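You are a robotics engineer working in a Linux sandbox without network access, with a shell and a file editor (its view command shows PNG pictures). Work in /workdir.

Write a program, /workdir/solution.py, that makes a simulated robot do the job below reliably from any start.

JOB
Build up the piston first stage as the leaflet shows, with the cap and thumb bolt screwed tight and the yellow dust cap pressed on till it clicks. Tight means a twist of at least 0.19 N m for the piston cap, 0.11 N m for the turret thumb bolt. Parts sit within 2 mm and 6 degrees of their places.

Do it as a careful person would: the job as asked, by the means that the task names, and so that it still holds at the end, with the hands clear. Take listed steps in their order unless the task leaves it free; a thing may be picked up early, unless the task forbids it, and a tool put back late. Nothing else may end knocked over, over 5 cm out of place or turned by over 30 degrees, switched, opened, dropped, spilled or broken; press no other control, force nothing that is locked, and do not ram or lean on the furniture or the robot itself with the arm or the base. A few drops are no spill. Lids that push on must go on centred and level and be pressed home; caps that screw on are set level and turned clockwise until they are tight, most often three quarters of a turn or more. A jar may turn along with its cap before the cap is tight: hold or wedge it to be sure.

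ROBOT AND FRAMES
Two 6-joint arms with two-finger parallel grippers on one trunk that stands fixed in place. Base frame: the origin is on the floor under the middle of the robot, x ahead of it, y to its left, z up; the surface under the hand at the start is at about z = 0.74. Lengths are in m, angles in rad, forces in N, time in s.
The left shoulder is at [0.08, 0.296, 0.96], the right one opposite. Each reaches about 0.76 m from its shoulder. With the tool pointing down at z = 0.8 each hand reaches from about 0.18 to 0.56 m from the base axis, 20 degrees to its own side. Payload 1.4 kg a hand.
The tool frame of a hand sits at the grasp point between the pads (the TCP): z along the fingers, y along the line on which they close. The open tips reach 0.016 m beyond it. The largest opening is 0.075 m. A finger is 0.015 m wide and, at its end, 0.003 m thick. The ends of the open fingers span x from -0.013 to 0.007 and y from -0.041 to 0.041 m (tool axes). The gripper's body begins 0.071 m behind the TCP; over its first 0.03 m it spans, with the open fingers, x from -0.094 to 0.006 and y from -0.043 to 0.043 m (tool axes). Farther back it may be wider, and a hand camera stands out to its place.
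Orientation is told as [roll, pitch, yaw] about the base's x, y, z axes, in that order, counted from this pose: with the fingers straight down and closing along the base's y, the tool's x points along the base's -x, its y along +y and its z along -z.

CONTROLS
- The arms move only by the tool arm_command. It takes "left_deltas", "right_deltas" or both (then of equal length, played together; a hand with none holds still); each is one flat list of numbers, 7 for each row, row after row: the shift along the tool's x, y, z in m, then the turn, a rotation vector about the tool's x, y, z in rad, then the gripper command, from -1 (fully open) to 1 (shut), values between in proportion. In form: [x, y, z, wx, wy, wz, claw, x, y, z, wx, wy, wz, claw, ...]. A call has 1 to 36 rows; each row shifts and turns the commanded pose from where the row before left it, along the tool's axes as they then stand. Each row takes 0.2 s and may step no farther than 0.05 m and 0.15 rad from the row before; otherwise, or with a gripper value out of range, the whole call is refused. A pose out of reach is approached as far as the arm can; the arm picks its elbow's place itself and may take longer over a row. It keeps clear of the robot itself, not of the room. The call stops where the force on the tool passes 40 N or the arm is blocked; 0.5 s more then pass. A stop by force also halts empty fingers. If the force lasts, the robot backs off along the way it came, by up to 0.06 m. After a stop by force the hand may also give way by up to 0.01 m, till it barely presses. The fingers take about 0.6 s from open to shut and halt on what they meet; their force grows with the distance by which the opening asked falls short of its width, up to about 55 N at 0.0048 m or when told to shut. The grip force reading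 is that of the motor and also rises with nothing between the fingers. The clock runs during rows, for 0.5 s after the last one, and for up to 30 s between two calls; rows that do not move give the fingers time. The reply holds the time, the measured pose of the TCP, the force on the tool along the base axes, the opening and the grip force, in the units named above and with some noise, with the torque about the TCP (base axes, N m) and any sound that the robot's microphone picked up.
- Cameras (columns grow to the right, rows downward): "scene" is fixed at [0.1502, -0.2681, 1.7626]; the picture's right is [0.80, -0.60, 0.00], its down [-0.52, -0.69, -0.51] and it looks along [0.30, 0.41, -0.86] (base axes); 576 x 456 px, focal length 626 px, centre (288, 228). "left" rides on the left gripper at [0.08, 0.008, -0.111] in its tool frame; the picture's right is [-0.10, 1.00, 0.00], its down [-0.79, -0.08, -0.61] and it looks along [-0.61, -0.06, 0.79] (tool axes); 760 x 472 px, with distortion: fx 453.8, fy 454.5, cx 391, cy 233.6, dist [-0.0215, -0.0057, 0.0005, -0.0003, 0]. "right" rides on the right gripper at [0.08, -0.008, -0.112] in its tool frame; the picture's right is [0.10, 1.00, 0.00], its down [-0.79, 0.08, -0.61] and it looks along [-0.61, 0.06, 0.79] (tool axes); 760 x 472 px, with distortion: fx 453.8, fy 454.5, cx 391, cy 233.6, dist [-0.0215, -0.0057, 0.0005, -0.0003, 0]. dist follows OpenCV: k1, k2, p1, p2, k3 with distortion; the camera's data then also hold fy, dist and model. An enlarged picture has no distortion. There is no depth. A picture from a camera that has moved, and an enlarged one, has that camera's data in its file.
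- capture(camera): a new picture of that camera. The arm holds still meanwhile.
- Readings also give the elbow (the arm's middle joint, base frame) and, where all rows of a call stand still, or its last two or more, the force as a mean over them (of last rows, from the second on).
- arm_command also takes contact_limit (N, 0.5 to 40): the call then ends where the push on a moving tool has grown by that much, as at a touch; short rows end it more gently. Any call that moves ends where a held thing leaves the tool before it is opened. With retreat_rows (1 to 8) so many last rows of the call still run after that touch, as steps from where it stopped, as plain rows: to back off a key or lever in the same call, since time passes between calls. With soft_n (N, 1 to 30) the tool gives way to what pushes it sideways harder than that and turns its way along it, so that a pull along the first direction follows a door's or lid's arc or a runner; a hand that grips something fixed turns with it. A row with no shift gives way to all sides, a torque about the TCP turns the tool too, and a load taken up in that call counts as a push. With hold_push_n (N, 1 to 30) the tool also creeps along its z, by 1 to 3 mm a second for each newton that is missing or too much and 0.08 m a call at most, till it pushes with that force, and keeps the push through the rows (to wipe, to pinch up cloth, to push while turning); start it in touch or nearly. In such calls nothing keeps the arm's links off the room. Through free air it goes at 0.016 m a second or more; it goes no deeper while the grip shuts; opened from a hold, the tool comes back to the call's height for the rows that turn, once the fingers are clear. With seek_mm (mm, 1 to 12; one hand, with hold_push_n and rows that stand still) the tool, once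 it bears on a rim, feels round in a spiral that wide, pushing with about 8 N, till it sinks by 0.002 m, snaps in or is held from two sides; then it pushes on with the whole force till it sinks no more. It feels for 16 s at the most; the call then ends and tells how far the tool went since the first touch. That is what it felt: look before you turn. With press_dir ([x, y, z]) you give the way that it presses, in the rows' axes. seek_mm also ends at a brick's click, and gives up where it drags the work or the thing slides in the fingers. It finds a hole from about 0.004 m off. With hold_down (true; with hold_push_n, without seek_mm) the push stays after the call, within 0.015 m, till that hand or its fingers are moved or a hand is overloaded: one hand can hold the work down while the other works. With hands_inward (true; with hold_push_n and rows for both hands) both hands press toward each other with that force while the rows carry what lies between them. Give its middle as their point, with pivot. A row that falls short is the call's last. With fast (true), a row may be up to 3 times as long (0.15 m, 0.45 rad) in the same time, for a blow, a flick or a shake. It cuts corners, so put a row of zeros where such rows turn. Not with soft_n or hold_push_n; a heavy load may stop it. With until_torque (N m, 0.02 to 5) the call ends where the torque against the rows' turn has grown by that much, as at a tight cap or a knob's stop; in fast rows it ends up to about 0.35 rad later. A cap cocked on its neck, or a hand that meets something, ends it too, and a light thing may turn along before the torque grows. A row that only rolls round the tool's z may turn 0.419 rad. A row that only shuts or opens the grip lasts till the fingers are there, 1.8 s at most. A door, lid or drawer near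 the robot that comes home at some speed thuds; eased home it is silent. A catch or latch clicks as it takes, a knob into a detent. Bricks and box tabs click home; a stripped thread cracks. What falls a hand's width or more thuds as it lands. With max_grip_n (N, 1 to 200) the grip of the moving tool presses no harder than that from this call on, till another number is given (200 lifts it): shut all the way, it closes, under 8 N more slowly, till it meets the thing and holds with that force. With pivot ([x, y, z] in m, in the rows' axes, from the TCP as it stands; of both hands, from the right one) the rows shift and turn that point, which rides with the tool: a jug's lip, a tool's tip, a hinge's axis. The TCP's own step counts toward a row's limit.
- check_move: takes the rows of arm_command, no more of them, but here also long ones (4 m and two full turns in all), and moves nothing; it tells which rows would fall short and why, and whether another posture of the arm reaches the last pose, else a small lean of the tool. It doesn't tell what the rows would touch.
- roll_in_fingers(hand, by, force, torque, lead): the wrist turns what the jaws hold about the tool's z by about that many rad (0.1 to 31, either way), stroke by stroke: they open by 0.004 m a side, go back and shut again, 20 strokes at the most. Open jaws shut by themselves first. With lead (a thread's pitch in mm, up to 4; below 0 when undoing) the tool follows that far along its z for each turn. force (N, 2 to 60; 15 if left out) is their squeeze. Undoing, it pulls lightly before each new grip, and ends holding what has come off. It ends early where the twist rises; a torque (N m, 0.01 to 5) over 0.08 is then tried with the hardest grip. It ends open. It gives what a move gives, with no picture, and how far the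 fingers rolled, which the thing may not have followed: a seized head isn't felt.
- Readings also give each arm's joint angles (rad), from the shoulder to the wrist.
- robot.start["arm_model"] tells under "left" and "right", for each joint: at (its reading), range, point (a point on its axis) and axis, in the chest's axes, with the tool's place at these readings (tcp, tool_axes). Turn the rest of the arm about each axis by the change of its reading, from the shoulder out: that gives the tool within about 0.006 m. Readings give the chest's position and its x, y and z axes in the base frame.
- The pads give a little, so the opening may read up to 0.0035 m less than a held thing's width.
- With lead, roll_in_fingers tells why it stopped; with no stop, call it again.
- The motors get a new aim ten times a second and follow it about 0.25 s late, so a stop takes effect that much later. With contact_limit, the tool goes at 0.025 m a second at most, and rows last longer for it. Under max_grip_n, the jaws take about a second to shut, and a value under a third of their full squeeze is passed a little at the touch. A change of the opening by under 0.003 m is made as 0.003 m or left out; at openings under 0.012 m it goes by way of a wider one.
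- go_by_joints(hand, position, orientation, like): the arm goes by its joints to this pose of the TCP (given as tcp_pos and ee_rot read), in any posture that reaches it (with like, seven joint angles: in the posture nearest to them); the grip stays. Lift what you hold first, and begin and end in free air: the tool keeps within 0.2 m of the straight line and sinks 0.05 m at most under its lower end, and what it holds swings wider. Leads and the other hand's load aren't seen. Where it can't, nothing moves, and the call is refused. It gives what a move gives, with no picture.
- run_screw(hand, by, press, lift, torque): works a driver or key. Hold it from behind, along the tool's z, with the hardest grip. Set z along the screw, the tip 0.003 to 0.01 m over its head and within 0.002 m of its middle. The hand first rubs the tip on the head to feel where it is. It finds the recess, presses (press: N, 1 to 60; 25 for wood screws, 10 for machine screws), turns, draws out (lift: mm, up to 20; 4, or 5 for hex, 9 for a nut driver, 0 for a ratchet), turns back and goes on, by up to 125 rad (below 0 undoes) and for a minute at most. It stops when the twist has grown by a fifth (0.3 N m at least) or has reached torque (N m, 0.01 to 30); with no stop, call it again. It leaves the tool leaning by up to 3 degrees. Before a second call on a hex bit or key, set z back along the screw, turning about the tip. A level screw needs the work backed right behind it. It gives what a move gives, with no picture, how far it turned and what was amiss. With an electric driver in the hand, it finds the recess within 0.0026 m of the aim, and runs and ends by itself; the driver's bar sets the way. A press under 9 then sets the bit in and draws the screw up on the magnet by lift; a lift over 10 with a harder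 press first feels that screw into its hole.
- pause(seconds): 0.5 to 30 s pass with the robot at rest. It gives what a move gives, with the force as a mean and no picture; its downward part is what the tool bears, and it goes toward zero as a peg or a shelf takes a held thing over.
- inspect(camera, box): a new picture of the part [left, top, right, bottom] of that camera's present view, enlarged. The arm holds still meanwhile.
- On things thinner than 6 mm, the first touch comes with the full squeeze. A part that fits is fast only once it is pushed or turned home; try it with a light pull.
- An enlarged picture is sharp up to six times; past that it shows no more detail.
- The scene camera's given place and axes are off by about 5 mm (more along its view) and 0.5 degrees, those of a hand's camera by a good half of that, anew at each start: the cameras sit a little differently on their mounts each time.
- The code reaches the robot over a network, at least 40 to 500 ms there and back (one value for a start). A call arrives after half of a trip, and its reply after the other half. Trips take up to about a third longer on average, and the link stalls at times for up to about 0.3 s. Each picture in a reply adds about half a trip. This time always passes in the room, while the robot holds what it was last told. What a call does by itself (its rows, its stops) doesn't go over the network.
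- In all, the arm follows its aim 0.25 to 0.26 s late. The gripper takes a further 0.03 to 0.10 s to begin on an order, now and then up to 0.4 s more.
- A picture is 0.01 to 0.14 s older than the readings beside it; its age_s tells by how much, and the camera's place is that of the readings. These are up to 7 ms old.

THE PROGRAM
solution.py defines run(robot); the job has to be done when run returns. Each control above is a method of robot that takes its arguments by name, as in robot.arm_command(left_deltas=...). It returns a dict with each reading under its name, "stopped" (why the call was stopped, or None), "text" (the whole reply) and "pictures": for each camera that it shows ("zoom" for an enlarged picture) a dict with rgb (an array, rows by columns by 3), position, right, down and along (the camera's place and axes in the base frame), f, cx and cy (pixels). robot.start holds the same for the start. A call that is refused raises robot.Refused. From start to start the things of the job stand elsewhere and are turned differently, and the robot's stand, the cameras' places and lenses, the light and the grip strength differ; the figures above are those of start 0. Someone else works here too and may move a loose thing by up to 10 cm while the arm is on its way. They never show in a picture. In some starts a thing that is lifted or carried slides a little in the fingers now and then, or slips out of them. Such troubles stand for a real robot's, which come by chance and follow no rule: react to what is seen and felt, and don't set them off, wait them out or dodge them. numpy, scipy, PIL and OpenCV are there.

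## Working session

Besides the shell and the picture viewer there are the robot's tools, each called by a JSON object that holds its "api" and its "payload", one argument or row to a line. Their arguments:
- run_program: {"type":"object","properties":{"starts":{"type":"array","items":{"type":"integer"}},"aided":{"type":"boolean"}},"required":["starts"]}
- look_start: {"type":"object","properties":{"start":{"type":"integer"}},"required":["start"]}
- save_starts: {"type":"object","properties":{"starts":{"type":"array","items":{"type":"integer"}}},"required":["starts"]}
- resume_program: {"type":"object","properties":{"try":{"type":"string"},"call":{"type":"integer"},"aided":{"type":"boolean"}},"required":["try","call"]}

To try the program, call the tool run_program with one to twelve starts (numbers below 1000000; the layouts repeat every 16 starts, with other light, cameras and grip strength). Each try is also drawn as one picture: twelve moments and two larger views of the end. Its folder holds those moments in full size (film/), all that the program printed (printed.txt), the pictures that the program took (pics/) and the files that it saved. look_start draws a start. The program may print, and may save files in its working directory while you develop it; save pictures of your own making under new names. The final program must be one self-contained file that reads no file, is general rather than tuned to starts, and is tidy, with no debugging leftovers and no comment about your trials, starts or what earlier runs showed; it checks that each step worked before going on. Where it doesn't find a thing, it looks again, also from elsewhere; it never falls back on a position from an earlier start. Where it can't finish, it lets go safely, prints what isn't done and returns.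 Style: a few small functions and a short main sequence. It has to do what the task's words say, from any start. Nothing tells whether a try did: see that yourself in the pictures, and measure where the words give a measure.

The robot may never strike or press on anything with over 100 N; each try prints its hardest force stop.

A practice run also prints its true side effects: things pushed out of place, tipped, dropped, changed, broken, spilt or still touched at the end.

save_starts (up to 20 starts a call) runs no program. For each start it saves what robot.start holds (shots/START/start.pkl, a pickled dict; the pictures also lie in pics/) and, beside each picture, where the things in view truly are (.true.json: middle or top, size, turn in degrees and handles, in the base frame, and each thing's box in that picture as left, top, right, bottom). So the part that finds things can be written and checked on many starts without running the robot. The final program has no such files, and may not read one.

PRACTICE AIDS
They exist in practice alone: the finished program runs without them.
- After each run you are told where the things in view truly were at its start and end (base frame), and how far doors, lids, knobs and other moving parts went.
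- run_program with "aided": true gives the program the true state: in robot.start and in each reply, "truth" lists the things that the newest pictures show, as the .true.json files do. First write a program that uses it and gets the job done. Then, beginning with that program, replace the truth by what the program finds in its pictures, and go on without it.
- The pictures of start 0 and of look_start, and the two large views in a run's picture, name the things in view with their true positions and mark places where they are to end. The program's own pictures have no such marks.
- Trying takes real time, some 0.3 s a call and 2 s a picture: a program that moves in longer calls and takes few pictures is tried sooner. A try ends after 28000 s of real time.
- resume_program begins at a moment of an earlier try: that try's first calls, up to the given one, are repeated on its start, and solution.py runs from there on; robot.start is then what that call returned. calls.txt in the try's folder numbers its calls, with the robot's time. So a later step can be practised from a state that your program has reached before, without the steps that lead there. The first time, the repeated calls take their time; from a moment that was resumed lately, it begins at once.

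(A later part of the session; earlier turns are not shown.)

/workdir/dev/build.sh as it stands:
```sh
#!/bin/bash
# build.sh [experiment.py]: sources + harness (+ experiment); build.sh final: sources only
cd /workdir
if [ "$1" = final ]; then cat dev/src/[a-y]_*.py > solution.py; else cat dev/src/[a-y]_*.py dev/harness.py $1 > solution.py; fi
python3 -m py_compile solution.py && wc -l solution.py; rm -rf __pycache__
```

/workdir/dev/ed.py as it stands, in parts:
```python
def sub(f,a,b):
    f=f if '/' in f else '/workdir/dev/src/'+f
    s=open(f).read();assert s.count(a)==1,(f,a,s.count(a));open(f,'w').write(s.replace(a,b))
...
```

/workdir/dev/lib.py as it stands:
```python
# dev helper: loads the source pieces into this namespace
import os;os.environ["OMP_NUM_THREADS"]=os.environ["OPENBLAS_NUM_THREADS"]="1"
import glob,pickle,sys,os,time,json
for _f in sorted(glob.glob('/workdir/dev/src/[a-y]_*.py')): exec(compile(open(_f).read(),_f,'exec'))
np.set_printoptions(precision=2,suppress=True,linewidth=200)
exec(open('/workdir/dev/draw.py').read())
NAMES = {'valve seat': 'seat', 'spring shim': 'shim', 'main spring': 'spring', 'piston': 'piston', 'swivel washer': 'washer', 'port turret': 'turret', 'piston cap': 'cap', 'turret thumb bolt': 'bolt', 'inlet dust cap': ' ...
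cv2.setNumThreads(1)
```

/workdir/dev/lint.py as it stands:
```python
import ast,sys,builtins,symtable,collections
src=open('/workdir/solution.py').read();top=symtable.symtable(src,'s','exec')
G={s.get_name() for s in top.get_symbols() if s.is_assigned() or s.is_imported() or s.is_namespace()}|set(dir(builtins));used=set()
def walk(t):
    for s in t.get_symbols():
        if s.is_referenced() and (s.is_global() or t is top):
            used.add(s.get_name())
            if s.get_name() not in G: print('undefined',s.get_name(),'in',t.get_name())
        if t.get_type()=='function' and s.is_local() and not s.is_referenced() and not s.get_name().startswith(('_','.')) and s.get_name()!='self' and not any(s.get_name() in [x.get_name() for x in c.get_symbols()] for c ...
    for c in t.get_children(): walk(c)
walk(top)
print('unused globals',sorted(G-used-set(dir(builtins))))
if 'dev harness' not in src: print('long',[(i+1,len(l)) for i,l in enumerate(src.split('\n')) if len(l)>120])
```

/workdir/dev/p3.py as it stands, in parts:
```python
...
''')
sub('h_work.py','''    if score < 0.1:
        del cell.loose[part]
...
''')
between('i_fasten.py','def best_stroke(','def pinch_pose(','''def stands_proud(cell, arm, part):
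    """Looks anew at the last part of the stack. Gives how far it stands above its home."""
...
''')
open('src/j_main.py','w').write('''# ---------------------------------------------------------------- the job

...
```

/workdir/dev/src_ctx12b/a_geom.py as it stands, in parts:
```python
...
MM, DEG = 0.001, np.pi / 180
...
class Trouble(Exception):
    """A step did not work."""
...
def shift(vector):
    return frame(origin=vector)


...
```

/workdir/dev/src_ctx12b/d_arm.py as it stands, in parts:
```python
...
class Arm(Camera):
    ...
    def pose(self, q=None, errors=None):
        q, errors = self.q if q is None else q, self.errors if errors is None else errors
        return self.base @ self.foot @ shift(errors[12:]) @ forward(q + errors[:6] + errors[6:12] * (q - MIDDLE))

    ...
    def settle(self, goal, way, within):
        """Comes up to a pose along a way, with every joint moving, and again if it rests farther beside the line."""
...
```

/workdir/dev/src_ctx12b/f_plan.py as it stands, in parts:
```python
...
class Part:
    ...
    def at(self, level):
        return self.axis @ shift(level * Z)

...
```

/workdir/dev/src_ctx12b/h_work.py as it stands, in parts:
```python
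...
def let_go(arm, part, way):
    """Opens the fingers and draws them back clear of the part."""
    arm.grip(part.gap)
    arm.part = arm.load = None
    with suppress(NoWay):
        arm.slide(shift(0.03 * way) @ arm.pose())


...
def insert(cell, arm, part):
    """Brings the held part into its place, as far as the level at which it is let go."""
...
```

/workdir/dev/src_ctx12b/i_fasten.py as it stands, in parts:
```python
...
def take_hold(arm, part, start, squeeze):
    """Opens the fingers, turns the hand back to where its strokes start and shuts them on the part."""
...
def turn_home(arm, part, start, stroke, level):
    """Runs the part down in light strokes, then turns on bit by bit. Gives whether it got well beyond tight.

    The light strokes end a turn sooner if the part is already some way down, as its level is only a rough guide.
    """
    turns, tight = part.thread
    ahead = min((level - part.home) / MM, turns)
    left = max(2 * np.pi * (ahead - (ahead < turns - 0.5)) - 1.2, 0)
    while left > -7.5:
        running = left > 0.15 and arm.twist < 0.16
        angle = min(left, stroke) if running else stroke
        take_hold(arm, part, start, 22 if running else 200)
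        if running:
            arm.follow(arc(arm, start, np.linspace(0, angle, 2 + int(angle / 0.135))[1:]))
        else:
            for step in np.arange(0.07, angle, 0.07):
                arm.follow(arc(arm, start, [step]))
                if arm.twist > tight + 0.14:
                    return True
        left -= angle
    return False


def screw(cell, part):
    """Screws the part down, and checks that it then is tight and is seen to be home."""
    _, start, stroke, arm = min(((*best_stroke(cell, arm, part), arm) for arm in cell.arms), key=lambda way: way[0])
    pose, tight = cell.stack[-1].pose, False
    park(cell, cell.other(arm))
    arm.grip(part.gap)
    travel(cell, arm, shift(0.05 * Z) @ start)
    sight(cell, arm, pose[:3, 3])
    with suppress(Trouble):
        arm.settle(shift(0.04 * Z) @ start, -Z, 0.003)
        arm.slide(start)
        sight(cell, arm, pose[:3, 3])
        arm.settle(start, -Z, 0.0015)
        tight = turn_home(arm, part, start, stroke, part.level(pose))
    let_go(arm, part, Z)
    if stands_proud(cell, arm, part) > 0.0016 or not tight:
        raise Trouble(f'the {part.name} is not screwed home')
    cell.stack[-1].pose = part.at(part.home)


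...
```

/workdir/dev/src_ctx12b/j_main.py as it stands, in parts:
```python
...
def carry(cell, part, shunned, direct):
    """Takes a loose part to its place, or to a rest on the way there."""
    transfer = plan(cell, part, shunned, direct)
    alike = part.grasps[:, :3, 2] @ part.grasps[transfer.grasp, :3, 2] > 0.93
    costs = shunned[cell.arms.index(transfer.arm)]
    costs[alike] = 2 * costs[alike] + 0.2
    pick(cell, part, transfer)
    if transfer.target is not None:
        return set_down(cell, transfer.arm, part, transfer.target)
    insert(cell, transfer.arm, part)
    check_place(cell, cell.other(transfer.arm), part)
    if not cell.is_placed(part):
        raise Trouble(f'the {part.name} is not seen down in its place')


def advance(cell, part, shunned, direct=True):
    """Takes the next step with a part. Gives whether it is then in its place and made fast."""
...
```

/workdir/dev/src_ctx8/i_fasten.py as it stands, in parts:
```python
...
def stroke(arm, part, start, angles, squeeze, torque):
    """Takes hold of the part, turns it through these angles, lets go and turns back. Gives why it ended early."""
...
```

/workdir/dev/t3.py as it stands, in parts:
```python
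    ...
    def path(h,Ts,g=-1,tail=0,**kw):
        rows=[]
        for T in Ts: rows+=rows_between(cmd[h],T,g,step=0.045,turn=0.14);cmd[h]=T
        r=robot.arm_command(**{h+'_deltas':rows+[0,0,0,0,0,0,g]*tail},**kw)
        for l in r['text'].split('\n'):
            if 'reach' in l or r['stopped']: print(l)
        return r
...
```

```bash
cd /workdir; cat > dev/apply13.py <<'E'
import sys; sys.path.insert(0,'/workdir/dev')
from ed import sub
sub('h_work.py','''    arm.part = arm.load = None
    with suppress(NoWay):''','''    arm.part = arm.load = None
    with suppress(Trouble):''')
sub('i_fasten.py','''    The light strokes end a turn sooner if the part is already some way down, as its level is only a rough guide.
    """
    turns, tight = part.thread
    ahead = min((level - part.home) / MM, turns)
''','''    The light strokes end a turn sooner if the part is already some way down, as its level is only a rough guide.
    A hand that takes hold too high is aimed lower for the next stroke.
    """
    turns, tight = part.thread
    ahead, highest = min((level - part.home) / MM, turns), start[2, 3] + 0.0015
''')
sub('i_fasten.py','''        take_hold(arm, part, start, 22 if running else 200)
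''','''        take_hold(arm, part, start, 22 if running else 200)
        excess = np.clip(arm.pose()[2, 3] - highest, 0, start[2, 3] - highest + 0.0055)
''')
sub('i_fasten.py','''        left -= angle
    return False''','''        left, start = left - angle, shift(-0.6 * excess * Z) @ start
    return False''')
sub('i_fasten.py','''        arm.settle(start, -Z, 0.0015)
        tight = turn_home''','''        arm.settle(start, -Z, 0.0015)
        cell.stack[-1].pose = part.at(part.home)
        tight = turn_home''')
sub('j_main.py','''        raise Trouble(f'the {part.name} is not seen down in its place')
''','''        raise Trouble(f'the {part.name} is not seen down in its place')
    if part.thread:
        cell.stack[-1].pose = part.at(part.home + part.thread[0] * MM)
''')
E
ls dev/src; grep -n "def carry" -l dev/src/*; python3 dev/apply13.py && diff -r dev/src dev/src_ctx12b; grep -n "class Part" -A75 dev/src/*.py | cut -d- -f3- | head -130; grep -n "class Trouble" -B2 -A16 dev/src/a_geom.py
```

```text
a_geom.py
b_shapes.py
c_vision.py
d_arm.py
e_cell.py
f_plan.py
g_find.py
h_work.py
i_fasten.py
j_main.py
dev/src/j_main.py
diff -r dev/src/h_work.py dev/src_ctx12b/h_work.py
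60c60
<     with suppress(Trouble):
---
>     with suppress(NoWay):
diff -r dev/src/i_fasten.py dev/src_ctx12b/i_fasten.py
48d47
<     A hand that takes hold too high is aimed lower for the next stroke.
51c50
<     ahead, highest = min((level - part.home) / MM, turns), start[2, 3] + 0.0015
---
>     ahead = min((level - part.home) / MM, turns)
57d55
<         excess = np.clip(arm.pose()[2, 3] - highest, 0, start[2, 3] - highest + 0.0055)
65c63
<         left, start = left - angle, shift(-0.6 * excess * Z) @ start
---
>         left -= angle
82d79
<         cell.stack[-1].pose = part.at(part.home)
diff -r dev/src/j_main.py dev/src_ctx12b/j_main.py
29,30d28
<     if part.thread:
<         cell.stack[-1].pose = part.at(part.home + part.thread[0] * MM)
dev/src/f_plan.py:7:class Part:
    """A loose part. All lengths are given in mm.

    levels: where along the axis of its place it first meets the stack, where it enters its fit, where it is let go,
    the highest at which it then counts as in place, and where it is home.
    grips: for each, its height on the part, the radius there, how far the finger tips reach beyond it, and a cost.
    tilts: the angles at which its axis may rest; it is put down at one of the first two.
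    hue: its colour, on a scale of 180, or None if it is white, black or bare steel.
    tone, grain: the range of its brightness against its surroundings, and that of its surface's grain.
    squeeze, weight: the force (N) with which it is held, and that with which it pulls the hand down.
    thread: in how many turns, of 1 mm each, it is home, and the twist (N m) that makes it tight.
    """

    def __init__(self, name, levels, grips, tilts, hue=None, tone=(0, 9), grain=(0, 9), squeeze=30, weight=0,
                 two_ended=False, thread=None, axis=frame()):
        self.name, self.solid, self.hue, self.looks = name, SHAPES[name], hue, np.transpose([tone, grain])
        self.squeeze, self.weight, self.two_ended, self.thread, self.axis = squeeze, weight, two_ended, thread, axis
        self.tilts, self.out, self.gap = np.array(tilts) * DEG, axis[:3, 2], 2 * self.solid.radius + 0.017
        self.clear, self.entry, self.free, self.rest, self.home = np.array(levels) * MM
        wide = self.solid.corners[self.solid.corners[:, 0] > 0.85 * self.solid.radius, 1]
        self.middle, self.bulk = self.solid.height / 2 * Z, (wide.min() + wide.max()) / 2 * Z
        self.flip, self.away = turn(np.pi * Y, self.middle), max(self.clear + 0.016 - self.free, 0.03) * self.out
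        grasps = [(shift(height * MM * Z) @ frame(rot(-lean * Y) @ DOWN)
                   @ shift(-MM * np.array([1 + 2.5 * np.sin(lean), 0, 15.5 - depth])), 2 * radius * MM, cost)
                  for height, radius, depth, cost in grips for lean in np.arange(-180, 180, 7.5) * DEG]
        grasps = [(grasp, width, cost) for grasp, width, cost in grasps
                  if Gripper(width + 0.002).distance(apply(inv(grasp), self.solid.rims)).min() > 0]
        self.grasps, self.widths, self.costs = map(np.array, zip(*grasps))

    def at(self, level):
        return self.axis @ shift(level * Z)

    def level(self, pose):
        return (pose - self.axis)[:3, 3] @ self.out

    def has_colour(self, pixels):
        """Whether enough of these pixels have the part's colour."""
        if not len(pixels):
            return False
        hue, saturation, _ = cv2.cvtColor(pixels[None], cv2.COLOR_RGB2HSV)[0].T.astype(int)
        if self.hue is None:
            return (saturation > VIVID).mean() < 0.3
        return ((saturation > VIVID) & (np.abs((hue - self.hue + 90) % 180 - 90) < 8)).mean() > 0.1


PARTS = [
    Part('seat', (86, 86, 80, 76.5, 58), [(13, 5.9, 4, 0), (15, 5.9, 2.7, 0.7)], (0, 90), tone=(0.75, 9),
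         grain=(0, 0.4), two_ended=True),
    Part('shim', (86, 86, 82, 80, 78), [(1.5, 14.55, 2.7, 0)], (0, 0, 22, 44), hue=0, two_ended=True),
    Part('spring', (86, 86, 81.5, 83, 81), [(18, 13.5, 7, 0)], (0, 90), tone=(0.3, 9), grain=(0.8, 9), two_ended=True),
    Part('piston', (109, 86, 75, 76, 74), [(40, 16.45, 5, 0), (20, 5.9, 5, 0.3)], (0, 73, 180), hue=20, weight=0.6),
    Part('cap', (119, 119, 76, 75, 68.2), [(45, 21.4, 10, 0), (33, 21.4, 10, 0)], (0, 90), tone=(0.3, 9),
         grain=(0.13, 9), squeeze=45, weight=2.3, thread=(3.9, 0.19)),
    Part('washer', (150.3, 150.3, 132, 127.3, 125.3), [(1.5, 16.85, 2.7, 0)], (0, 0, 20, 39), hue=110,
         two_ended=True),
    Part('turret', (150.3, 150.3, 129.5, 130.3, 128.3), [(13, 18.9, 6, 0)], (0, 90, 25), tone=(0.45, 9),
         grain=(0, 0.45), weight=1.6),
    Part('bolt', (150.3, 150.3, 144, 146.5, 138.3), [(19.5, 12.55, 4, 0)], (0, 90, 51, 180), tone=(0, 0.55),
         grain=(0, 0.6), weight=0.4, thread=(5.9, 0.11)),
    Part('dust', (52.7, 52.7, 42, 45.5, 38.8), [(13, 14.2, 5, 0)], (0, 90, 25, 180), hue=24, squeeze=20, axis=INLET),
]
SEAT, SPRING, CAP, DUST = (part for part in PARTS if part.name in ('seat', 'spring', 'cap', 'dust'))


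def holds(cell, arm, part, grasps, pose, away=0.04 * Z):
    """For each spin about the axis of the part at a pose, and each of these grasps: the hand's pose and a cost.

    The hand comes down to that far away from the pose, and from there straight up to it.
    """
    poses = pose @ SPINS[:, None] @ grasps
    costs = strain(arm, poses) + strain(arm, shift(away) @ poses) + 0.6 * (1 + poses[..., 2, 2])
    probes = Gripper(part.gap).probes()
    costs[(poses[..., 2, :3] @ probes[:, :3].T + poses[..., 2, 3:] - probes[:, 3]).min(-1) < -0.012] = np.inf
    for offset in (0 * Z, away, away + 0.02 * Z, away + 0.04 * Z)[:2 if away[2] > 0.01 else 4]:
        left = np.isfinite(costs)
        room = cell.room(shift(offset) @ poses[left], probes, but=cell.loose.get(part))
19-
20-
21:class Trouble(Exception):
22-    """A step did not work."""
23-
24-
25-class Lost(Exception):
26-    """A part is nowhere to be found."""
27-
28-
29-class NoWay(Trouble):
30-    """A move is not possible; nothing has moved."""
31-
32-
33-class Stopped(Trouble):
34-    """A move ended early."""
35-
36-
37-# ---------------------------------------------------------------- geometry
```

```bash
cd /workdir; dev/build.sh final; python3 dev/lint.py; (timeout 550 python3 dev/mock.py 1 9 11 2>&1 | tail -30)
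```

```text
1611 solution.py
unused eye in outline
unused eye in outline
unused step in outline
unused side in finger
unused x in finger
unused smooth in __init__
unused motion in outline
unused q in lag
unused centre in lag
unused motion in line
unused angle in line
unused end in settle
unused column in __init__
unused but in things
unused pose in table
unused away in table
unused share in recognise
unused motions in recognise
unused start in arc
unused grasps in pinch_pose
unused crowding in pinch_pose
unused globals ['run']
long []
1 728s cap:l112/1.9> sea:r-15/0.3 shi:r-7/0.4 spr:r-0/0.1 pis:r15/0.1 cap:r45/0.4 [r lean 8 stroke 165] was:r-0/0.3 tur:r-7/0.2 bol:r-15/0.1 [r lean 8 stroke 165] dus:l-52/3.6> dus:l90/1.4
9 698s sea:l-23/0.4 shi:l-23/0.5 spr:l-30/0.3 pis:l-30/0.2 cap:l60/0.6 [l lean 38 stroke 105] was:l-30/0.5 tur:r-45/0.6 bol:l-38/0.4 [l lean 45 stroke 105] dus:r-52/2.1
11 725s cap:l90/1.7> sea:l-38/0.5 shi:l-38/0.6 spr:l-38/0.6 pis:l-38/0.3 cap:l-60/0.5 [r lean 38 stroke 90] was:r-30/0.6 tur:r-38/0.5 bol:r-38/0.4 [r lean 45 stroke 90] dus:r30/0.5
```

```bash
cd /workdir; ls runs | tr '\n' ' ' | fold -w 200 | tail -30; ls runs | sed 's/.*_//' | sort -n | uniq | tr '\n' ' '; cat dev/t74.py; cat dev/t82.py
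```

```text
002_start2 003_start2 004_start2 005_start10 005_start2 005_start3 006_start0 006_start18 006_start2 006_start5 007_start2 007_start5 008_start0 008_start1 008_start10 008_start2 008_start3 008_start4
 008_start5 008_start6 009_start2 010_start0 010_start10 010_start14 010_start3 010_start4 011_start0 011_start5 012_start7 013_start0 014_start3 014_start7 015_start0 015_start1 015_start2 015_start3
 015_start5 015_start6 015_start7 016_start16 016_start17 016_start18 016_start19 016_start20 016_start21 016_start22 016_start24 016_start25 016_start26 016_start28 016_start30 017_start32 017_start3
3 017_start35 017_start36 017_start37 017_start38 017_start39 017_start40 017_start42 017_start43 017_start45 017_start47 018_start0 018_start1 019_start2 019_start3 020_start48 020_start49 020_start5
0 020_start51 020_start52 020_start53 020_start54 020_start55 020_start56 020_start58 020_start60 020_start62 021_start64 021_start65 021_start66 021_start67 021_start68 021_start69 021_start70 021_st
art72 021_start74 021_start76 021_start77 021_start78 022_start80 022_start81 022_start82 022_start83 022_start84 022_start85 022_start87 022_start89 022_start91 022_start93 022_start94 022_start95 02
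3_start100 023_start101 023_start102 023_start104 023_start105 023_start106 023_start108 023_start110 023_start96 023_start97 023_start98 023_start99 024_start112 024_start113 024_start114 024_start11
5 024_start116 024_start117 024_start118 024_start119 024_start120 024_start121 024_start122 024_start126 025_start123 025_start124 025_start125 025_start127 025_start128 025_start129 025_start130 025
_start131 025_start133 025_start135 025_start137 025_start142 026_start133 028_start133 029_start133 030_start132 030_start134 030_start136 030_start138 030_start139 030_start140 030_start141 030_star
t143 030_start144 030_start146 030_start149 030_start153 start0 start1 start10 start100 start101 start102 start104 start105 start106 start108 start110 start112 start113 start114 start115 start116 start117 start118 start119 start120 start121 start122 start123 start124 start125 start126 start127 start128 start129 start130 start131 start132 start133 start134 start135 start136 start137 start138 start139 start14 start140 start141 start142 start143 start144 start146 start149 start153 start16 start17 start18 start19 start2 start20 start21 start22 start24 start25 start26 start28 start3 start30 start32 start33 start35 start36 start37 start38 start39 start4 start40 start42 start43 start45 start47 start48 start49 start5 start50 start51 start52 start53 start54 start55 start56 start58 start6 start60 start62 start64 start65 start66 start67 start68 start69 start7 start70 start72 start74 start76 start77 start78 start80 start81 start82 start83 start84 start85 start87 start89 start91 start93 start94 start95 start96 start97 start98 start99 # last view of the stack in each start of a run
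from lg import *
ims=[]
for d in sorted(glob.glob(f'/workdir/runs/{sys.argv[1]}_*')):
    f=sorted(glob.glob(d+'/pics/*_zoom.png'),key=lambda f:int(f.split('/')[-1].split('_')[0]))[-1]
    im=cv2.imread(f)[::-1,::-1,::-1].copy() if 0 else cv2.imread(f)[...,::-1].copy()
    ims.append(label(np.ascontiguousarray(im[::-1,::-1]),d.split('start')[1]))
sheet(ims,4,size=(456,283))
# from calls.txt only: lengths of the runs of stepping calls, and count of go_by_joints
import glob,sys
for d in sorted(glob.glob(f'/workdir/runs/{sys.argv[1]}_*')):
    L=[l.split() for l in open(d+'/calls.txt')];out=[];n=0;s=0
    for a,b in zip(L,L[1:]):
        if b[3]=='arm_command':
            n+=1
        else:
            if n>=14: out.append('%s:%d'%(int(b[0])-n,n))
            n=0
    print(d[-3:],len(L),out)
```

{"api": "run_program", "payload": {
  "starts": [145,147,148,150,151,152,154,155,158,160,169,171]
}}

```text
start 145: the program ran to its end; ended at 1771 s after 834 calls; force stops 0; side effects: none; picture: runs/031_start145/film.png
truly, at the start (base frame, m): valve seat middle [0.373, 0.092, 0.759], turned -152.0 degrees; spring shim middle [0.285, 0.11, 0.761], turned -90.0 degrees; main spring middle [0.305, 0.046, 0.765], turned -167.0 degrees; piston middle [0.223, -0.199, 0.773], turned -169.0 degrees; swivel washer middle [0.28, -0.205, 0.761], turned -90.0 degrees; port turret middle [0.471, -0.305, 0.762], turned 177.0 degrees; piston cap middle [0.217, 0.06, 0.772], turned 123.0 degrees; turret thumb bolt middle [0.45, -0.353, 0.763], turned 100.0 degrees; inlet dust cap middle [0.255, -0.095, 0.761], turned -47.0 degrees; first stage body middle [0.38, -0.08, 0.794], turned -90.0 degrees; first stage job board middle [0.355, -0.08, 0.755], turned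 -90.0 degrees; first stage leaflet middle [0.632, -0.097, 0.873], turned -94.0 degrees
truly, at the end (base frame, m): valve seat middle [0.38, -0.08, 0.817], turned 163.0 degrees; spring shim middle [0.38, -0.08, 0.83], turned -30.0 degrees; main spring middle [0.381, -0.079, 0.846], turned 117.0 degrees; piston middle [0.381, -0.08, 0.847], turned -3.0 degrees; swivel washer middle [0.381, -0.08, 0.877], turned -123.0 degrees; port turret middle [0.38, -0.081, 0.89], turned 130.0 degrees; piston cap middle [0.38, -0.08, 0.86], turned -59.0 degrees; turret thumb bolt middle [0.38, -0.08, 0.902], turned 9.0 degrees; inlet dust cap middle [0.332, -0.08, 0.802], turned -90.0 degrees; blue hose middle [0.502, -0.505, 0.744]; red hose middle [0.502, -0.623, 0.744]; first stage body middle [0.38, -0.08, 0.794], turned -90.0 degrees; first stage job board middle [0.355, -0.08, 0.755], turned -90.0 degrees; blue hose plug middle [0.607, -0.473, 0.747], turned -90.0 degrees
trying again: the shim does not go in
trying again: the bolt is not where it was
trying again: the dust does not go in
all parts are mounted

start 147: the program ran to its end; ended at 1629 s after 929 calls; force stops 0; side effects: none; picture: runs/031_start147/film.png
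truly, at the start (base frame, m): valve seat middle [0.642, 0.141, 0.759], turned -149.0 degrees; spring shim middle [0.435, 0.21, 0.761], turned -90.0 degrees; main spring middle [0.336, 0.091, 0.753], turned -84.0 degrees; piston middle [0.417, 0.089, 0.773], turned -6.0 degrees; swivel washer middle [0.43, -0.105, 0.761], turned -90.0 degrees; port turret middle [0.417, -0.24, 0.762], turned -36.0 degrees; piston cap middle [0.622, 0.048, 0.772], turned 178.0 degrees; turret thumb bolt middle [0.505, 0.208, 0.763], turned 110.0 degrees; inlet dust cap middle [0.418, -0.059, 0.761], turned -82.0 degrees; first stage body middle [0.53, 0.02, 0.794], turned -90.0 degrees; first stage job board middle [0.505, 0.02, 0.755], turned -90.0 degrees
truly, at the end (base frame, m): valve seat middle [0.53, 0.02, 0.817], turned -167.0 degrees; spring shim middle [0.53, 0.02, 0.83], turned -165.0 degrees; main spring middle [0.53, 0.02, 0.846], turned -170.0 degrees; piston middle [0.53, 0.02, 0.847], turned -110.0 degrees; swivel washer middle [0.53, 0.02, 0.877], turned -13.0 degrees; port turret middle [0.53, 0.02, 0.89], turned 17.0 degrees; piston cap middle [0.53, 0.02, 0.86], turned 114.0 degrees; turret thumb bolt middle [0.53, 0.02, 0.902], turned 52.0 degrees; inlet dust cap middle [0.481, 0.02, 0.802], turned 90.0 degrees
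trying again: stopped in row 6 (left hand): the held thing left the tool; the commanded pose is now the measured one
trying again: stopped in row 4 (left hand): the held thing left the tool; the commanded pose is now the measured one
trying again: stopped in row 5 (left hand): the held thing left the tool; the commanded pose is now the measured one
trying again: stopped in row 5 (right hand): the held thing left the tool; the commanded pose is now the measured one
trying again: the turret is not where it was
all parts are mounted

start 148: the program ran to its end; ended at 1096 s after 643 calls; force stops 0; side effects: none; picture: runs/031_start148/film.png
truly, at the start (base frame, m): valve seat middle [0.312, 0.2, 0.759], turned -54.0 degrees; spring shim middle [0.335, 0.16, 0.761], turned -90.0 degrees; main spring middle [0.36, 0.116, 0.765], turned -84.0 degrees; piston middle [0.498, 0.211, 0.773], turned -179.0 degrees; swivel washer middle [0.33, -0.155, 0.761], turned -90.0 degrees; port turret middle [0.255, -0.063, 0.758], turned -105.0 degrees; piston cap middle [0.296, 0.02, 0.772], turned 78.0 degrees; turret thumb bolt middle [0.534, 0.157, 0.763], turned -74.0 degrees; inlet dust cap middle [0.269, -0.238, 0.761], turned -158.0 degrees; first stage body middle [0.43, -0.03, 0.794], turned -90.0 degrees; first stage job board middle [0.405, -0.03, 0.755], turned -90.0 degrees; first stage leaflet middle [0.692, -0.107, 0.873], turned -96.0 degrees
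truly, at the end (base frame, m): valve seat middle [0.43, -0.03, 0.817], turned -11.0 degrees; spring shim middle [0.43, -0.03, 0.83], turned -30.0 degrees; main spring middle [0.43, -0.03, 0.846], turned -114.0 degrees; piston middle [0.43, -0.03, 0.847], turned -61.0 degrees; port turret middle [0.43, -0.03, 0.89], turned -173.0 degrees; piston cap middle [0.43, -0.03, 0.86], turned 167.0 degrees; turret thumb bolt middle [0.43, -0.03, 0.902], turned -121.0 degrees; inlet dust cap middle [0.381, -0.03, 0.802], turned 90.0 degrees; blue hose middle [0.552, -0.455, 0.744]; red hose middle [0.552, -0.573, 0.744]
trying again: stopped in row 4 (left hand): the held thing left the tool; the commanded pose is now the measured one
all parts are mounted

start 150: the program ran to its end; ended at 1311 s after 686 calls; force stops 0; side effects: none; picture: runs/031_start150/film.png
truly, at the start (base frame, m): valve seat middle [0.588, 0.026, 0.759], turned -100.0 degrees; spring shim middle [0.385, 0.16, 0.761], turned -90.0 degrees; main spring middle [0.285, 0.194, 0.753], turned -89.0 degrees; piston middle [0.417, 0.217, 0.773], turned -104.0 degrees; swivel washer middle [0.38, -0.155, 0.761], turned -90.0 degrees; port turret middle [0.563, -0.154, 0.762], turned -86.0 degrees; piston cap middle [0.579, 0.167, 0.772], turned -2.0 degrees; turret thumb bolt middle [0.327, -0.258, 0.763], turned 104.0 degrees; inlet dust cap middle [0.351, -0.056, 0.761], turned 34.0 degrees; first stage body middle [0.48, -0.03, 0.794], turned -90.0 degrees; first stage job board middle [0.455, -0.03, 0.755], turned -90.0 degrees; first stage leaflet middle [0.71, -0.03, 0.873], turned -90.0 degrees
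truly, at the end (base frame, m): valve seat middle [0.48, -0.03, 0.817], turned -116.0 degrees; spring shim middle [0.481, -0.031, 0.83], turned -152.0 degrees; main spring middle [0.48, -0.03, 0.846], turned 149.0 degrees; piston middle [0.481, -0.03, 0.847], turned 126.0 degrees; swivel washer middle [0.481, -0.03, 0.877], turned -62.0 degrees; port turret middle [0.481, -0.03, 0.89], turned -62.0 degrees; piston cap middle [0.48, -0.03, 0.86], turned -52.0 degrees; inlet dust cap middle [0.432, -0.03, 0.802], turned -90.0 degrees; blue hose middle [0.602, -0.455, 0.744]
trying again: stopped in row 4 (left hand): the held thing left the tool; the commanded pose is now the measured one
all parts are mounted

start 151: the program ran to its end; ended at 1399 s after 735 calls; force stops 0; side effects: none; picture: runs/031_start151/film.png
truly, at the start (base frame, m): valve seat middle [0.487, 0.225, 0.748], turned 144.0 degrees; spring shim middle [0.335, 0.11, 0.761], turned -90.0 degrees; main spring middle [0.524, 0.07, 0.765], turned 10.0 degrees; piston middle [0.53, 0.183, 0.773], turned -156.0 degrees; swivel washer middle [0.33, -0.205, 0.761], turned -90.0 degrees; port turret middle [0.343, -0.117, 0.762], turned 24.0 degrees; piston cap middle [0.329, -0.002, 0.772], turned 28.0 degrees; turret thumb bolt middle [0.379, -0.303, 0.763], turned -116.0 degrees; inlet dust cap middle [0.527, -0.004, 0.761], turned -144.0 degrees; first stage body middle [0.43, -0.08, 0.794], turned -90.0 degrees; first stage job board middle [0.405, -0.08, 0.755], turned -90.0 degrees; first stage leaflet middle [0.695, -0.035, 0.873], turned -95.0 degrees
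truly, at the end (base frame, m): spring shim middle [0.431, -0.08, 0.83], turned 150.0 degrees; main spring middle [0.431, -0.08, 0.846], turned 11.0 degrees; piston middle [0.43, -0.079, 0.847], turned 143.0 degrees; swivel washer middle [0.431, -0.08, 0.877], turned -104.0 degrees; port turret middle [0.43, -0.08, 0.89], turned -131.0 degrees; piston cap middle [0.43, -0.08, 0.86], turned 124.0 degrees; inlet dust cap middle [0.382, -0.08, 0.802], turned -90.0 degrees; blue hose middle [0.553, -0.505, 0.744]
trying again: the shim does not go in
trying again: stopped in row 7 (right hand): the held thing left the tool; the commanded pose is now the measured one
all parts are mounted

start 152: the program ran to its end; ended at 1371 s after 806 calls; force stops 0; side effects: none; picture: runs/031_start152/film.png
truly, at the start (base frame, m): valve seat middle [0.386, 0.109, 0.759], turned -123.0 degrees; spring shim middle [0.335, 0.11, 0.761], turned -90.0 degrees; main spring middle [0.524, 0.077, 0.765], turned -179.0 degrees; piston middle [0.513, 0.136, 0.773], turned 155.0 degrees; swivel washer middle [0.33, -0.205, 0.761], turned -90.0 degrees; port turret middle [0.291, -0.025, 0.762], turned 155.0 degrees; piston cap middle [0.341, 0.244, 0.761], turned 86.0 degrees; turret thumb bolt middle [0.28, -0.327, 0.763], turned -71.0 degrees; inlet dust cap middle [0.36, 0.023, 0.761], turned -22.0 degrees; first stage body middle [0.43, -0.08, 0.794], turned -90.0 degrees; first stage job board middle [0.405, -0.08, 0.755], turned -90.0 degrees; first stage leaflet middle [0.681, -0.07, 0.873], turned -88.0 degrees
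truly, at the end (base frame, m): valve seat middle [0.43, -0.08, 0.817], turned -124.0 degrees; spring shim middle [0.43, -0.081, 0.83], turned -118.0 degrees; main spring middle [0.43, -0.081, 0.846], turned -153.0 degrees; piston middle [0.43, -0.08, 0.847], turned 95.0 degrees; port turret middle [0.43, -0.08, 0.89], turned -30.0 degrees; piston cap middle [0.43, -0.08, 0.86], turned 5.0 degrees; inlet dust cap middle [0.381, -0.08, 0.802], turned -90.0 degrees; blue hose middle [0.552, -0.505, 0.744]; first stage body middle [0.43, -0.08, 0.794], turned -90.0 degrees; first stage job board middle [0.405, -0.08, 0.755], turned -90.0 degrees
trying again: stopped in row 5 (left hand): the held thing left the tool; the commanded pose is now the measured one
trying again: the seat does not go in
trying again: stopped in row 5 (left hand): the held thing left the tool; the commanded pose is now the measured one
trying again: stopped in row 4 (right hand): the held thing left the tool; the commanded pose is now the measured one
trying again: the bolt is not where it was
trying again: the bolt lies at another angle
all parts are mounted

start 154: the program ran to its end; ended at 1183 s after 648 calls; force stops 0; side effects: none; picture: runs/031_start154/film.png
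truly, at the start (base frame, m): spring shim middle [0.285, 0.11, 0.761], turned -90.0 degrees; main spring middle [0.317, 0.036, 0.765], turned -71.0 degrees; piston middle [0.269, -0.059, 0.773], turned 23.0 degrees; swivel washer middle [0.28, -0.205, 0.761], turned -90.0 degrees; port turret middle [0.245, -0.292, 0.762], turned -17.0 degrees; piston cap middle [0.277, 0.196, 0.772], turned -40.0 degrees; turret thumb bolt middle [0.413, -0.203, 0.763], turned -77.0 degrees; inlet dust cap middle [0.413, -0.266, 0.761], turned -102.0 degrees; first stage body middle [0.38, -0.08, 0.794], turned -90.0 degrees; first stage job board middle [0.355, -0.08, 0.755], turned -90.0 degrees; first stage leaflet middle [0.628, -0.136, 0.873], turned -95.0 degrees; blue hose middle [0.502, -0.505, 0.744]; blue hose plug middle [0.607, -0.473, 0.747], turned -90.0 degrees
truly, at the end (base frame, m): spring shim middle [0.381, -0.08, 0.83], turned -120.0 degrees; main spring middle [0.38, -0.08, 0.846], turned 65.0 degrees; piston middle [0.38, -0.08, 0.847], turned -8.0 degrees; swivel washer middle [0.38, -0.08, 0.877], turned 28.0 degrees; port turret middle [0.381, -0.08, 0.89], turned 149.0 degrees; piston cap middle [0.38, -0.08, 0.86], turned 101.0 degrees; turret thumb bolt middle [0.38, -0.08, 0.902], turned -78.0 degrees; inlet dust cap middle [0.331, -0.08, 0.802], turned -90.0 degrees; blue hose middle [0.502, -0.505, 0.744]; first stage body middle [0.38, -0.08, 0.794], turned -90.0 degrees; red hose middle [0.502, -0.623, 0.744]; first stage job board middle [0.355, -0.08, 0.755], turned -90.0 degrees
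all parts are mounted

start 155: the program ran to its end; ended at 1226 s after 763 calls; force stops 0; side effects: none; picture: runs/031_start155/film.png
truly, at the start (base frame, m): valve seat middle [0.576, 0.244, 0.759], turned -149.0 degrees; spring shim middle [0.435, 0.16, 0.761], turned -90.0 degrees; main spring middle [0.511, 0.127, 0.765], turned 152.0 degrees; piston middle [0.575, 0.138, 0.773], turned 16.0 degrees; swivel washer middle [0.43, -0.155, 0.761], turned -90.0 degrees; port turret middle [0.575, -0.151, 0.762], turned -77.0 degrees; piston cap middle [0.376, 0.213, 0.772], turned 156.0 degrees; turret thumb bolt middle [0.394, 0.024, 0.763], turned 42.0 degrees; inlet dust cap middle [0.384, -0.289, 0.761], turned -108.0 degrees; first stage body middle [0.53, -0.03, 0.794], turned -90.0 degrees; first stage job board middle [0.505, -0.03, 0.755], turned -90.0 degrees
truly, at the end (base frame, m): valve seat middle [0.531, -0.03, 0.817], turned -101.0 degrees; spring shim middle [0.531, -0.03, 0.83], turned -150.0 degrees; main spring middle [0.531, -0.03, 0.846], turned -168.0 degrees; piston middle [0.531, -0.031, 0.847], turned -15.0 degrees; swivel washer middle [0.531, -0.03, 0.877], turned -4.0 degrees; port turret middle [0.531, -0.03, 0.89], turned -34.0 degrees; piston cap middle [0.531, -0.03, 0.86], turned 171.0 degrees; turret thumb bolt middle [0.531, -0.03, 0.902], turned -3.0 degrees; inlet dust cap middle [0.482, -0.03, 0.802], turned -90.0 degrees
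trying again: the seat is not where it was
trying again: stopped in row 5 (left hand): the held thing left the tool; the commanded pose is now the measured one
all parts are mounted

start 158: the program ran to its end; ended at 1224 s after 601 calls; force stops 0; side effects: none; picture: runs/031_start158/film.png
truly, at the start (base frame, m): valve seat middle [0.232, 0.023, 0.759], turned -43.0 degrees; spring shim middle [0.285, 0.11, 0.761], turned -90.0 degrees; main spring middle [0.341, 0.05, 0.765], turned -142.0 degrees; piston middle [0.444, -0.275, 0.773], turned 17.0 degrees; swivel washer middle [0.28, -0.205, 0.761], turned -90.0 degrees; port turret middle [0.24, -0.049, 0.762], turned 162.0 degrees; piston cap middle [0.458, 0.034, 0.772], turned -143.0 degrees; turret thumb bolt middle [0.474, 0.101, 0.763], turned 157.0 degrees; inlet dust cap middle [0.203, -0.195, 0.756], turned -79.0 degrees; first stage body middle [0.38, -0.08, 0.794], turned -90.0 degrees; first stage job board middle [0.355, -0.08, 0.755], turned -90.0 degrees; first stage leaflet middle [0.629, -0.077, 0.873], turned -88.0 degrees
truly, at the end (base frame, m): port turret middle [0.381, -0.08, 0.89], turned 101.0 degrees; piston cap middle [0.38, -0.08, 0.86], turned 53.0 degrees; turret thumb bolt middle [0.38, -0.08, 0.902], turned 110.0 degrees; inlet dust cap middle [0.331, -0.08, 0.802], turned -90.0 degrees; blue hose middle [0.503, -0.505, 0.744]; red hose middle [0.502, -0.623, 0.744]; first stage body middle [0.38, -0.08, 0.794], turned -90.0 degrees; first stage job board middle [0.355, -0.08, 0.755], turned -90.0 degrees
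trying again: no free way for the right arm
all parts are mounted

start 160: the program ran to its end; ended at 1365 s after 635 calls; force stops 0; side effects: none; picture: runs/031_start160/film.png
truly, at the start (base frame, m): valve seat middle [0.357, 0.113, 0.748], turned 148.0 degrees; spring shim middle [0.435, 0.26, 0.761], turned -90.0 degrees; main spring middle [0.624, 0.32, 0.765], turned 59.0 degrees; piston middle [0.446, 0.173, 0.773], turned 70.0 degrees; swivel washer middle [0.43, -0.055, 0.761], turned -90.0 degrees; port turret middle [0.39, 0.049, 0.762], turned -77.0 degrees; piston cap middle [0.45, 0.341, 0.772], turned 9.0 degrees; turret thumb bolt middle [0.633, 0.242, 0.763], turned -47.0 degrees; inlet dust cap middle [0.61, -0.133, 0.761], turned 71.0 degrees; first stage job board middle [0.505, 0.07, 0.755], turned -90.0 degrees; first stage body middle [0.53, 0.07, 0.794], turned -90.0 degrees
truly, at the end (base frame, m): valve seat middle [0.53, 0.07, 0.817], turned 119.0 degrees; spring shim middle [0.53, 0.07, 0.83], turned -165.0 degrees; main spring middle [0.53, 0.07, 0.846], turned 15.0 degrees; piston middle [0.53, 0.07, 0.847], turned 8.0 degrees; swivel washer middle [0.53, 0.07, 0.877], turned -102.0 degrees; port turret middle [0.53, 0.07, 0.89], turned -42.0 degrees; piston cap middle [0.53, 0.07, 0.86], turned 157.0 degrees; turret thumb bolt middle [0.53, 0.07, 0.902], turned -71.0 degrees; inlet dust cap middle [0.481, 0.07, 0.802], turned 90.0 degrees
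trying again: the spring is not where it was
all parts are mounted

start 169: the program ran to its end; ended at 641 s after 431 calls; force stops 0; side effects: fs washer is still touched; picture: runs/031_start169/film.png
truly, at the start (base frame, m): valve seat middle [0.391, 0.099, 0.759], turned -59.0 degrees; spring shim middle [0.435, 0.26, 0.761], turned -90.0 degrees; main spring middle [0.529, 0.238, 0.765], turned -168.0 degrees; piston middle [0.414, 0.359, 0.762], turned -110.0 degrees; swivel washer middle [0.43, -0.055, 0.761], turned -90.0 degrees; port turret middle [0.623, -0.199, 0.762], turned -136.0 degrees; piston cap middle [0.542, 0.302, 0.772], turned -130.0 degrees; turret thumb bolt middle [0.486, -0.088, 0.763], turned -99.0 degrees; inlet dust cap middle [0.599, -0.083, 0.761], turned -104.0 degrees; first stage body middle [0.53, 0.07, 0.794], turned -90.0 degrees; first stage job board middle [0.505, 0.07, 0.755], turned -90.0 degrees
truly, at the end (base frame, m): valve seat middle [0.53, 0.07, 0.817], turned -14.0 degrees; spring shim middle [0.531, 0.07, 0.83], turned -60.0 degrees; main spring middle [0.53, 0.07, 0.846], turned -178.0 degrees; piston middle [0.53, 0.069, 0.847], turned -95.0 degrees; swivel washer middle [0.536, 0.066, 0.924], turned -120.0 degrees; port turret middle [0.623, -0.199, 0.762], turned -136.0 degrees; piston cap middle [0.53, 0.07, 0.86], turned -164.0 degrees; turret thumb bolt middle [0.486, -0.088, 0.763], turned -99.0 degrees; inlet dust cap middle [0.599, -0.083, 0.761], turned -104.0 degrees; first stage body middle [0.53, 0.07, 0.794], turned -90.0 degrees; first stage job board middle [0.505, 0.07, 0.755], turned -90.0 degrees; first stage leaflet middle [0.778, 0.179, 0.873], turned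 -94.0 degrees
trying again: the spring is not where it was
trying again: the washer does not go in
trying again: the washer cannot be put down
trying again: the washer cannot be put down
trying again: the washer cannot be put down
trying again: the washer cannot be put down
trying again: the washer cannot be put down
trying again: the washer cannot be put down
trying again: the washer cannot be put down
trying again: the washer cannot be put down
trying again: the washer cannot be put down
trying again: the washer cannot be put down
trying again: the washer cannot be put down
trying again: the washer cannot be put down
trying again: the washer cannot be put down
trying again: the washer cannot be put down
trying again: the washer cannot be put down
trying again: the washer cannot be put down
not done: washer, turret, bolt, dust

start 171: the program ran to its end; ended at 796 s after 391 calls; force stops 0; side effects: none; picture: runs/031_start171/film.png
truly, at the start (base frame, m): valve seat middle [0.576, 0.244, 0.759], turned -149.0 degrees; spring shim middle [0.435, 0.16, 0.761], turned -90.0 degrees; main spring middle [0.511, 0.127, 0.765], turned 152.0 degrees; piston middle [0.575, 0.138, 0.773], turned 16.0 degrees; swivel washer middle [0.43, -0.155, 0.761], turned -90.0 degrees; port turret middle [0.575, -0.151, 0.762], turned -77.0 degrees; piston cap middle [0.376, 0.213, 0.772], turned 156.0 degrees; turret thumb bolt middle [0.394, 0.024, 0.763], turned 42.0 degrees; inlet dust cap middle [0.384, -0.289, 0.761], turned -108.0 degrees; first stage body middle [0.53, -0.03, 0.794], turned -90.0 degrees; first stage job board middle [0.505, -0.03, 0.755], turned -90.0 degrees
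truly, at the end (base frame, m): spring shim middle [0.53, -0.031, 0.83], turned -150.0 degrees; main spring middle [0.511, 0.127, 0.765], turned 151.0 degrees; piston middle [0.575, 0.138, 0.773], turned 16.0 degrees; swivel washer middle [0.43, -0.155, 0.761], turned -90.0 degrees; port turret middle [0.575, -0.151, 0.762], turned -77.0 degrees; piston cap middle [0.496, 0.2, 0.772], turned -179.0 degrees; turret thumb bolt middle [0.394, 0.024, 0.763], turned 42.0 degrees; inlet dust cap middle [0.384, -0.289, 0.761], turned -108.0 degrees
trying again: the spring is not where it was
trying again: the spring is not where it was
trying again: the spring is not where it was
the spring is nowhere to be seen
not done: spring, piston, cap, washer, turret, bolt, dust
```

```bash
cd /workdir; cp solution.py dev/final_031.py; cp -r dev/src dev/src_031
cat dev/t87.py; cat dev/t88.py; cat dev/lg.py; ls runs/031_start171 runs/031_start171/pics | tail -60; tail -100 runs/031_start171/calls.txt
```

```text
import sys,glob
d=glob.glob(f'/workdir/runs/{sys.argv[1]}*')[0];a,b=map(int,sys.argv[2:4])
L=[l.split() for l in open(d+'/calls.txt')];s='';n=0
for p,q in zip(L[a-2:b],L[a-1:b+1]):
    dt=float(q[1])-float(p[1])
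    if q[3]=='arm_command' and dt<1.15: n+=1;continue
    if n: s+=' (%d short)'%n;n=0
    s+=' %s%s:%.1f'%(q[0],'' if q[3]=='arm_command' else q[3][:2].upper(),dt)
print(s)
# pictures of given inspect calls of a run without logs
from lg import *
d=glob.glob(f'/workdir/runs/{sys.argv[1]}*')[0]
C=[int(l.split()[0]) for l in open(d+'/calls.txt') if l.split()[3]=='inspect']
F=sorted(glob.glob(d+'/pics/*_zoom.png'),key=lambda f:int(f.split('/')[-1].split('_')[0]));assert len(C)==len(F),(len(C),len(F))
ims=[label(np.ascontiguousarray(cv2.imread(F[C.index(int(n))])[::-1,::-1,::-1]),n) for n in sys.argv[3].split(',')]
c=int(sys.argv[2]);sheet(ims,c,size=(1824//c,1134//c))
import sys;sys.path.insert(0,'/workdir/dev')
from lib import *
def load(run):
    d=glob.glob(f'/workdir/runs/{run}*')[0];L=pickle.load(open(d+'/log.pkl','rb'));L['dir']=d
    for r,f in zip(L['views'],sorted(glob.glob(d+'/pics/*_zoom.png'),key=lambda f:int(f.split('/')[-1].split('_')[0]))[-len(L['views']):]): r['file']=f
    return L
def solid(n):
    if isinstance(n,tuple): return Gripper(n[1])
    return PLATE.solid if n=='plate' else SHAPES.get(n)
def things(lst): return [Thing(solid(n),p) for n,p in lst if solid(n) is not None]
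def view(L,r,pose=None):
    pic=dict(r['pic']);pic['rgb']=cv2.transform(cv2.imread(r['file'])[...,::-1].copy(),np.diag(r.get('gains',np.ones(3))))
    return View(pic,r['pose0'] if pose is None else pose,[Thing(Gripper(g),p) for g,p in r['hands']])
def shown(L,r,scale=1):
    """picture with the last fit of each group drawn"""
    v=view(L,r);im=(255*(v.rgb/255.)**.75).astype(np.uint8);last={}
    for f in r['fits']: last[str(f['things'][0][0])]=f
    txt='%d %s'%(r['n'],r['eye'])
    for k,f in last.items():
        v.pose=f['cam'];g=things(f['things']);hs=v.hands
        if 'hand' in k: v.hands=[]
        if not g: continue
        rows=v.outline(g,things(f['others']));v.hands=hs;txt+=' %s:%.2f'%(k[:7],f['score'])
        if len(rows)<2: continue
        uv,n=v.normals(rows[:,:3],rows[:,3:6]);_,ok=v.nearest_edges(uv,n,1.2)
        for (a,b),o in zip(uv,ok): cv2.circle(im,(int(a*16),int(b*16)),18,(0,255,0) if o>.25 else (255,0,255),-1,cv2.LINE_AA,4)
    return label(upright(v,im),txt)
def show(L,ns=None,cols=3,size=(608,378)):
    sheet([shown(L,r) for r in L['views'] if ns is None or r['n'] in ns],cols,size=size)
if __name__=='__main__':
    L=load(sys.argv[1]);a,b=int(sys.argv[2]),int(sys.argv[3]);cols=int(sys.argv[4]) if len(sys.argv)>4 else 3
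    show(L,range(a,b+1),cols,(1824//cols,1134//cols))
389_zoom.json
389_zoom.png
390_zoom.json
390_zoom.png
392_zoom.json
392_zoom.png
393_zoom.json
393_zoom.png
394_zoom.json
394_zoom.png
397_zoom.json
397_zoom.png
398_zoom.json
398_zoom.png
400_zoom.json
400_zoom.png
401_zoom.json
401_zoom.png
402_zoom.json
402_zoom.png
403_zoom.json
403_zoom.png
405_zoom.json
405_zoom.png
406_zoom.json
406_zoom.png
407_zoom.json
407_zoom.png
409_zoom.json
409_zoom.png
411_zoom.json
411_zoom.png
412_zoom.json
412_zoom.png
415_zoom.json
415_zoom.png
416_zoom.json
416_zoom.png
420_zoom.json
420_zoom.png
421_zoom.json
421_zoom.png
425_zoom.json
425_zoom.png
426_zoom.json
426_zoom.png
427_zoom.json
427_zoom.png
428_zoom.json
428_zoom.png
433_zoom.json
433_zoom.png
434_zoom.json
434_zoom.png
438_zoom.json
438_zoom.png
439_zoom.json
439_zoom.png
440_zoom.json
440_zoom.png
292 542.3 s go_by_joints
293 547.5 s arm_command
294 547.9 s inspect
295 548.5 s inspect
296 549.6 s inspect
297 550.9 s inspect
298 557.1 s arm_command
299 558.1 s go_by_joints
300 563.4 s arm_command
301 563.8 s inspect
302 564.4 s inspect
303 570.3 s arm_command
304 571.3 s go_by_joints
305 576.2 s arm_command
306 576.6 s inspect
307 577.1 s inspect
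308 578.2 s inspect
309 579.4 s inspect
310 580.0 s inspect
311 584.5 s arm_command
312 584.9 s inspect
313 585.8 s inspect
314 591.1 s arm_command
315 592.2 s go_by_joints
316 595.6 s arm_command
317 596.0 s inspect
318 599.9 s arm_command
319 600.3 s inspect
320 603.4 s arm_command
321 603.7 s inspect
322 604.3 s inspect
323 611.7 s inspect
324 614.5 s inspect
325 618.3 s inspect
326 624.2 s arm_command
327 624.6 s inspect
328 625.1 s inspect
329 629.6 s inspect
330 631.0 s inspect
331 633.9 s inspect
332 638.9 s arm_command
333 639.2 s inspect
334 639.8 s inspect
335 644.2 s inspect
336 650.1 s arm_command
337 650.5 s inspect
338 651.1 s inspect
339 652.4 s inspect
340 659.3 s arm_command
341 659.6 s inspect
342 660.2 s inspect
343 667.6 s arm_command
344 668.0 s inspect
345 668.5 s inspect
346 672.4 s inspect
347 678.2 s arm_command
348 678.5 s inspect
349 679.1 s inspect
350 686.1 s arm_command
351 686.5 s inspect
352 687.1 s inspect
353 689.9 s inspect
354 692.6 s inspect
355 698.8 s arm_command
356 699.2 s inspect
357 699.8 s inspect
358 702.4 s inspect
359 710.5 s arm_command
360 710.8 s inspect
361 713.3 s arm_command
362 713.6 s inspect
363 714.2 s inspect
364 718.0 s arm_command
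365 718.4 s inspect
366 719.0 s inspect
367 724.1 s arm_command
368 725.2 s go_by_joints
369 730.5 s arm_command
370 730.8 s inspect
371 731.4 s inspect
372 739.4 s arm_command
373 740.4 s go_by_joints
374 745.6 s arm_command
375 746.0 s inspect
376 746.6 s inspect
377 749.7 s inspect
378 753.4 s inspect
379 762.6 s arm_command
380 763.7 s go_by_joints
381 769.0 s arm_command
382 769.3 s inspect
383 769.9 s inspect
384 777.3 s arm_command
385 778.3 s go_by_joints
386 783.2 s arm_command
387 783.6 s inspect
388 784.1 s inspect
389 786.8 s inspect
390 795.2 s arm_command
391 796.2 s go_by_joints
```

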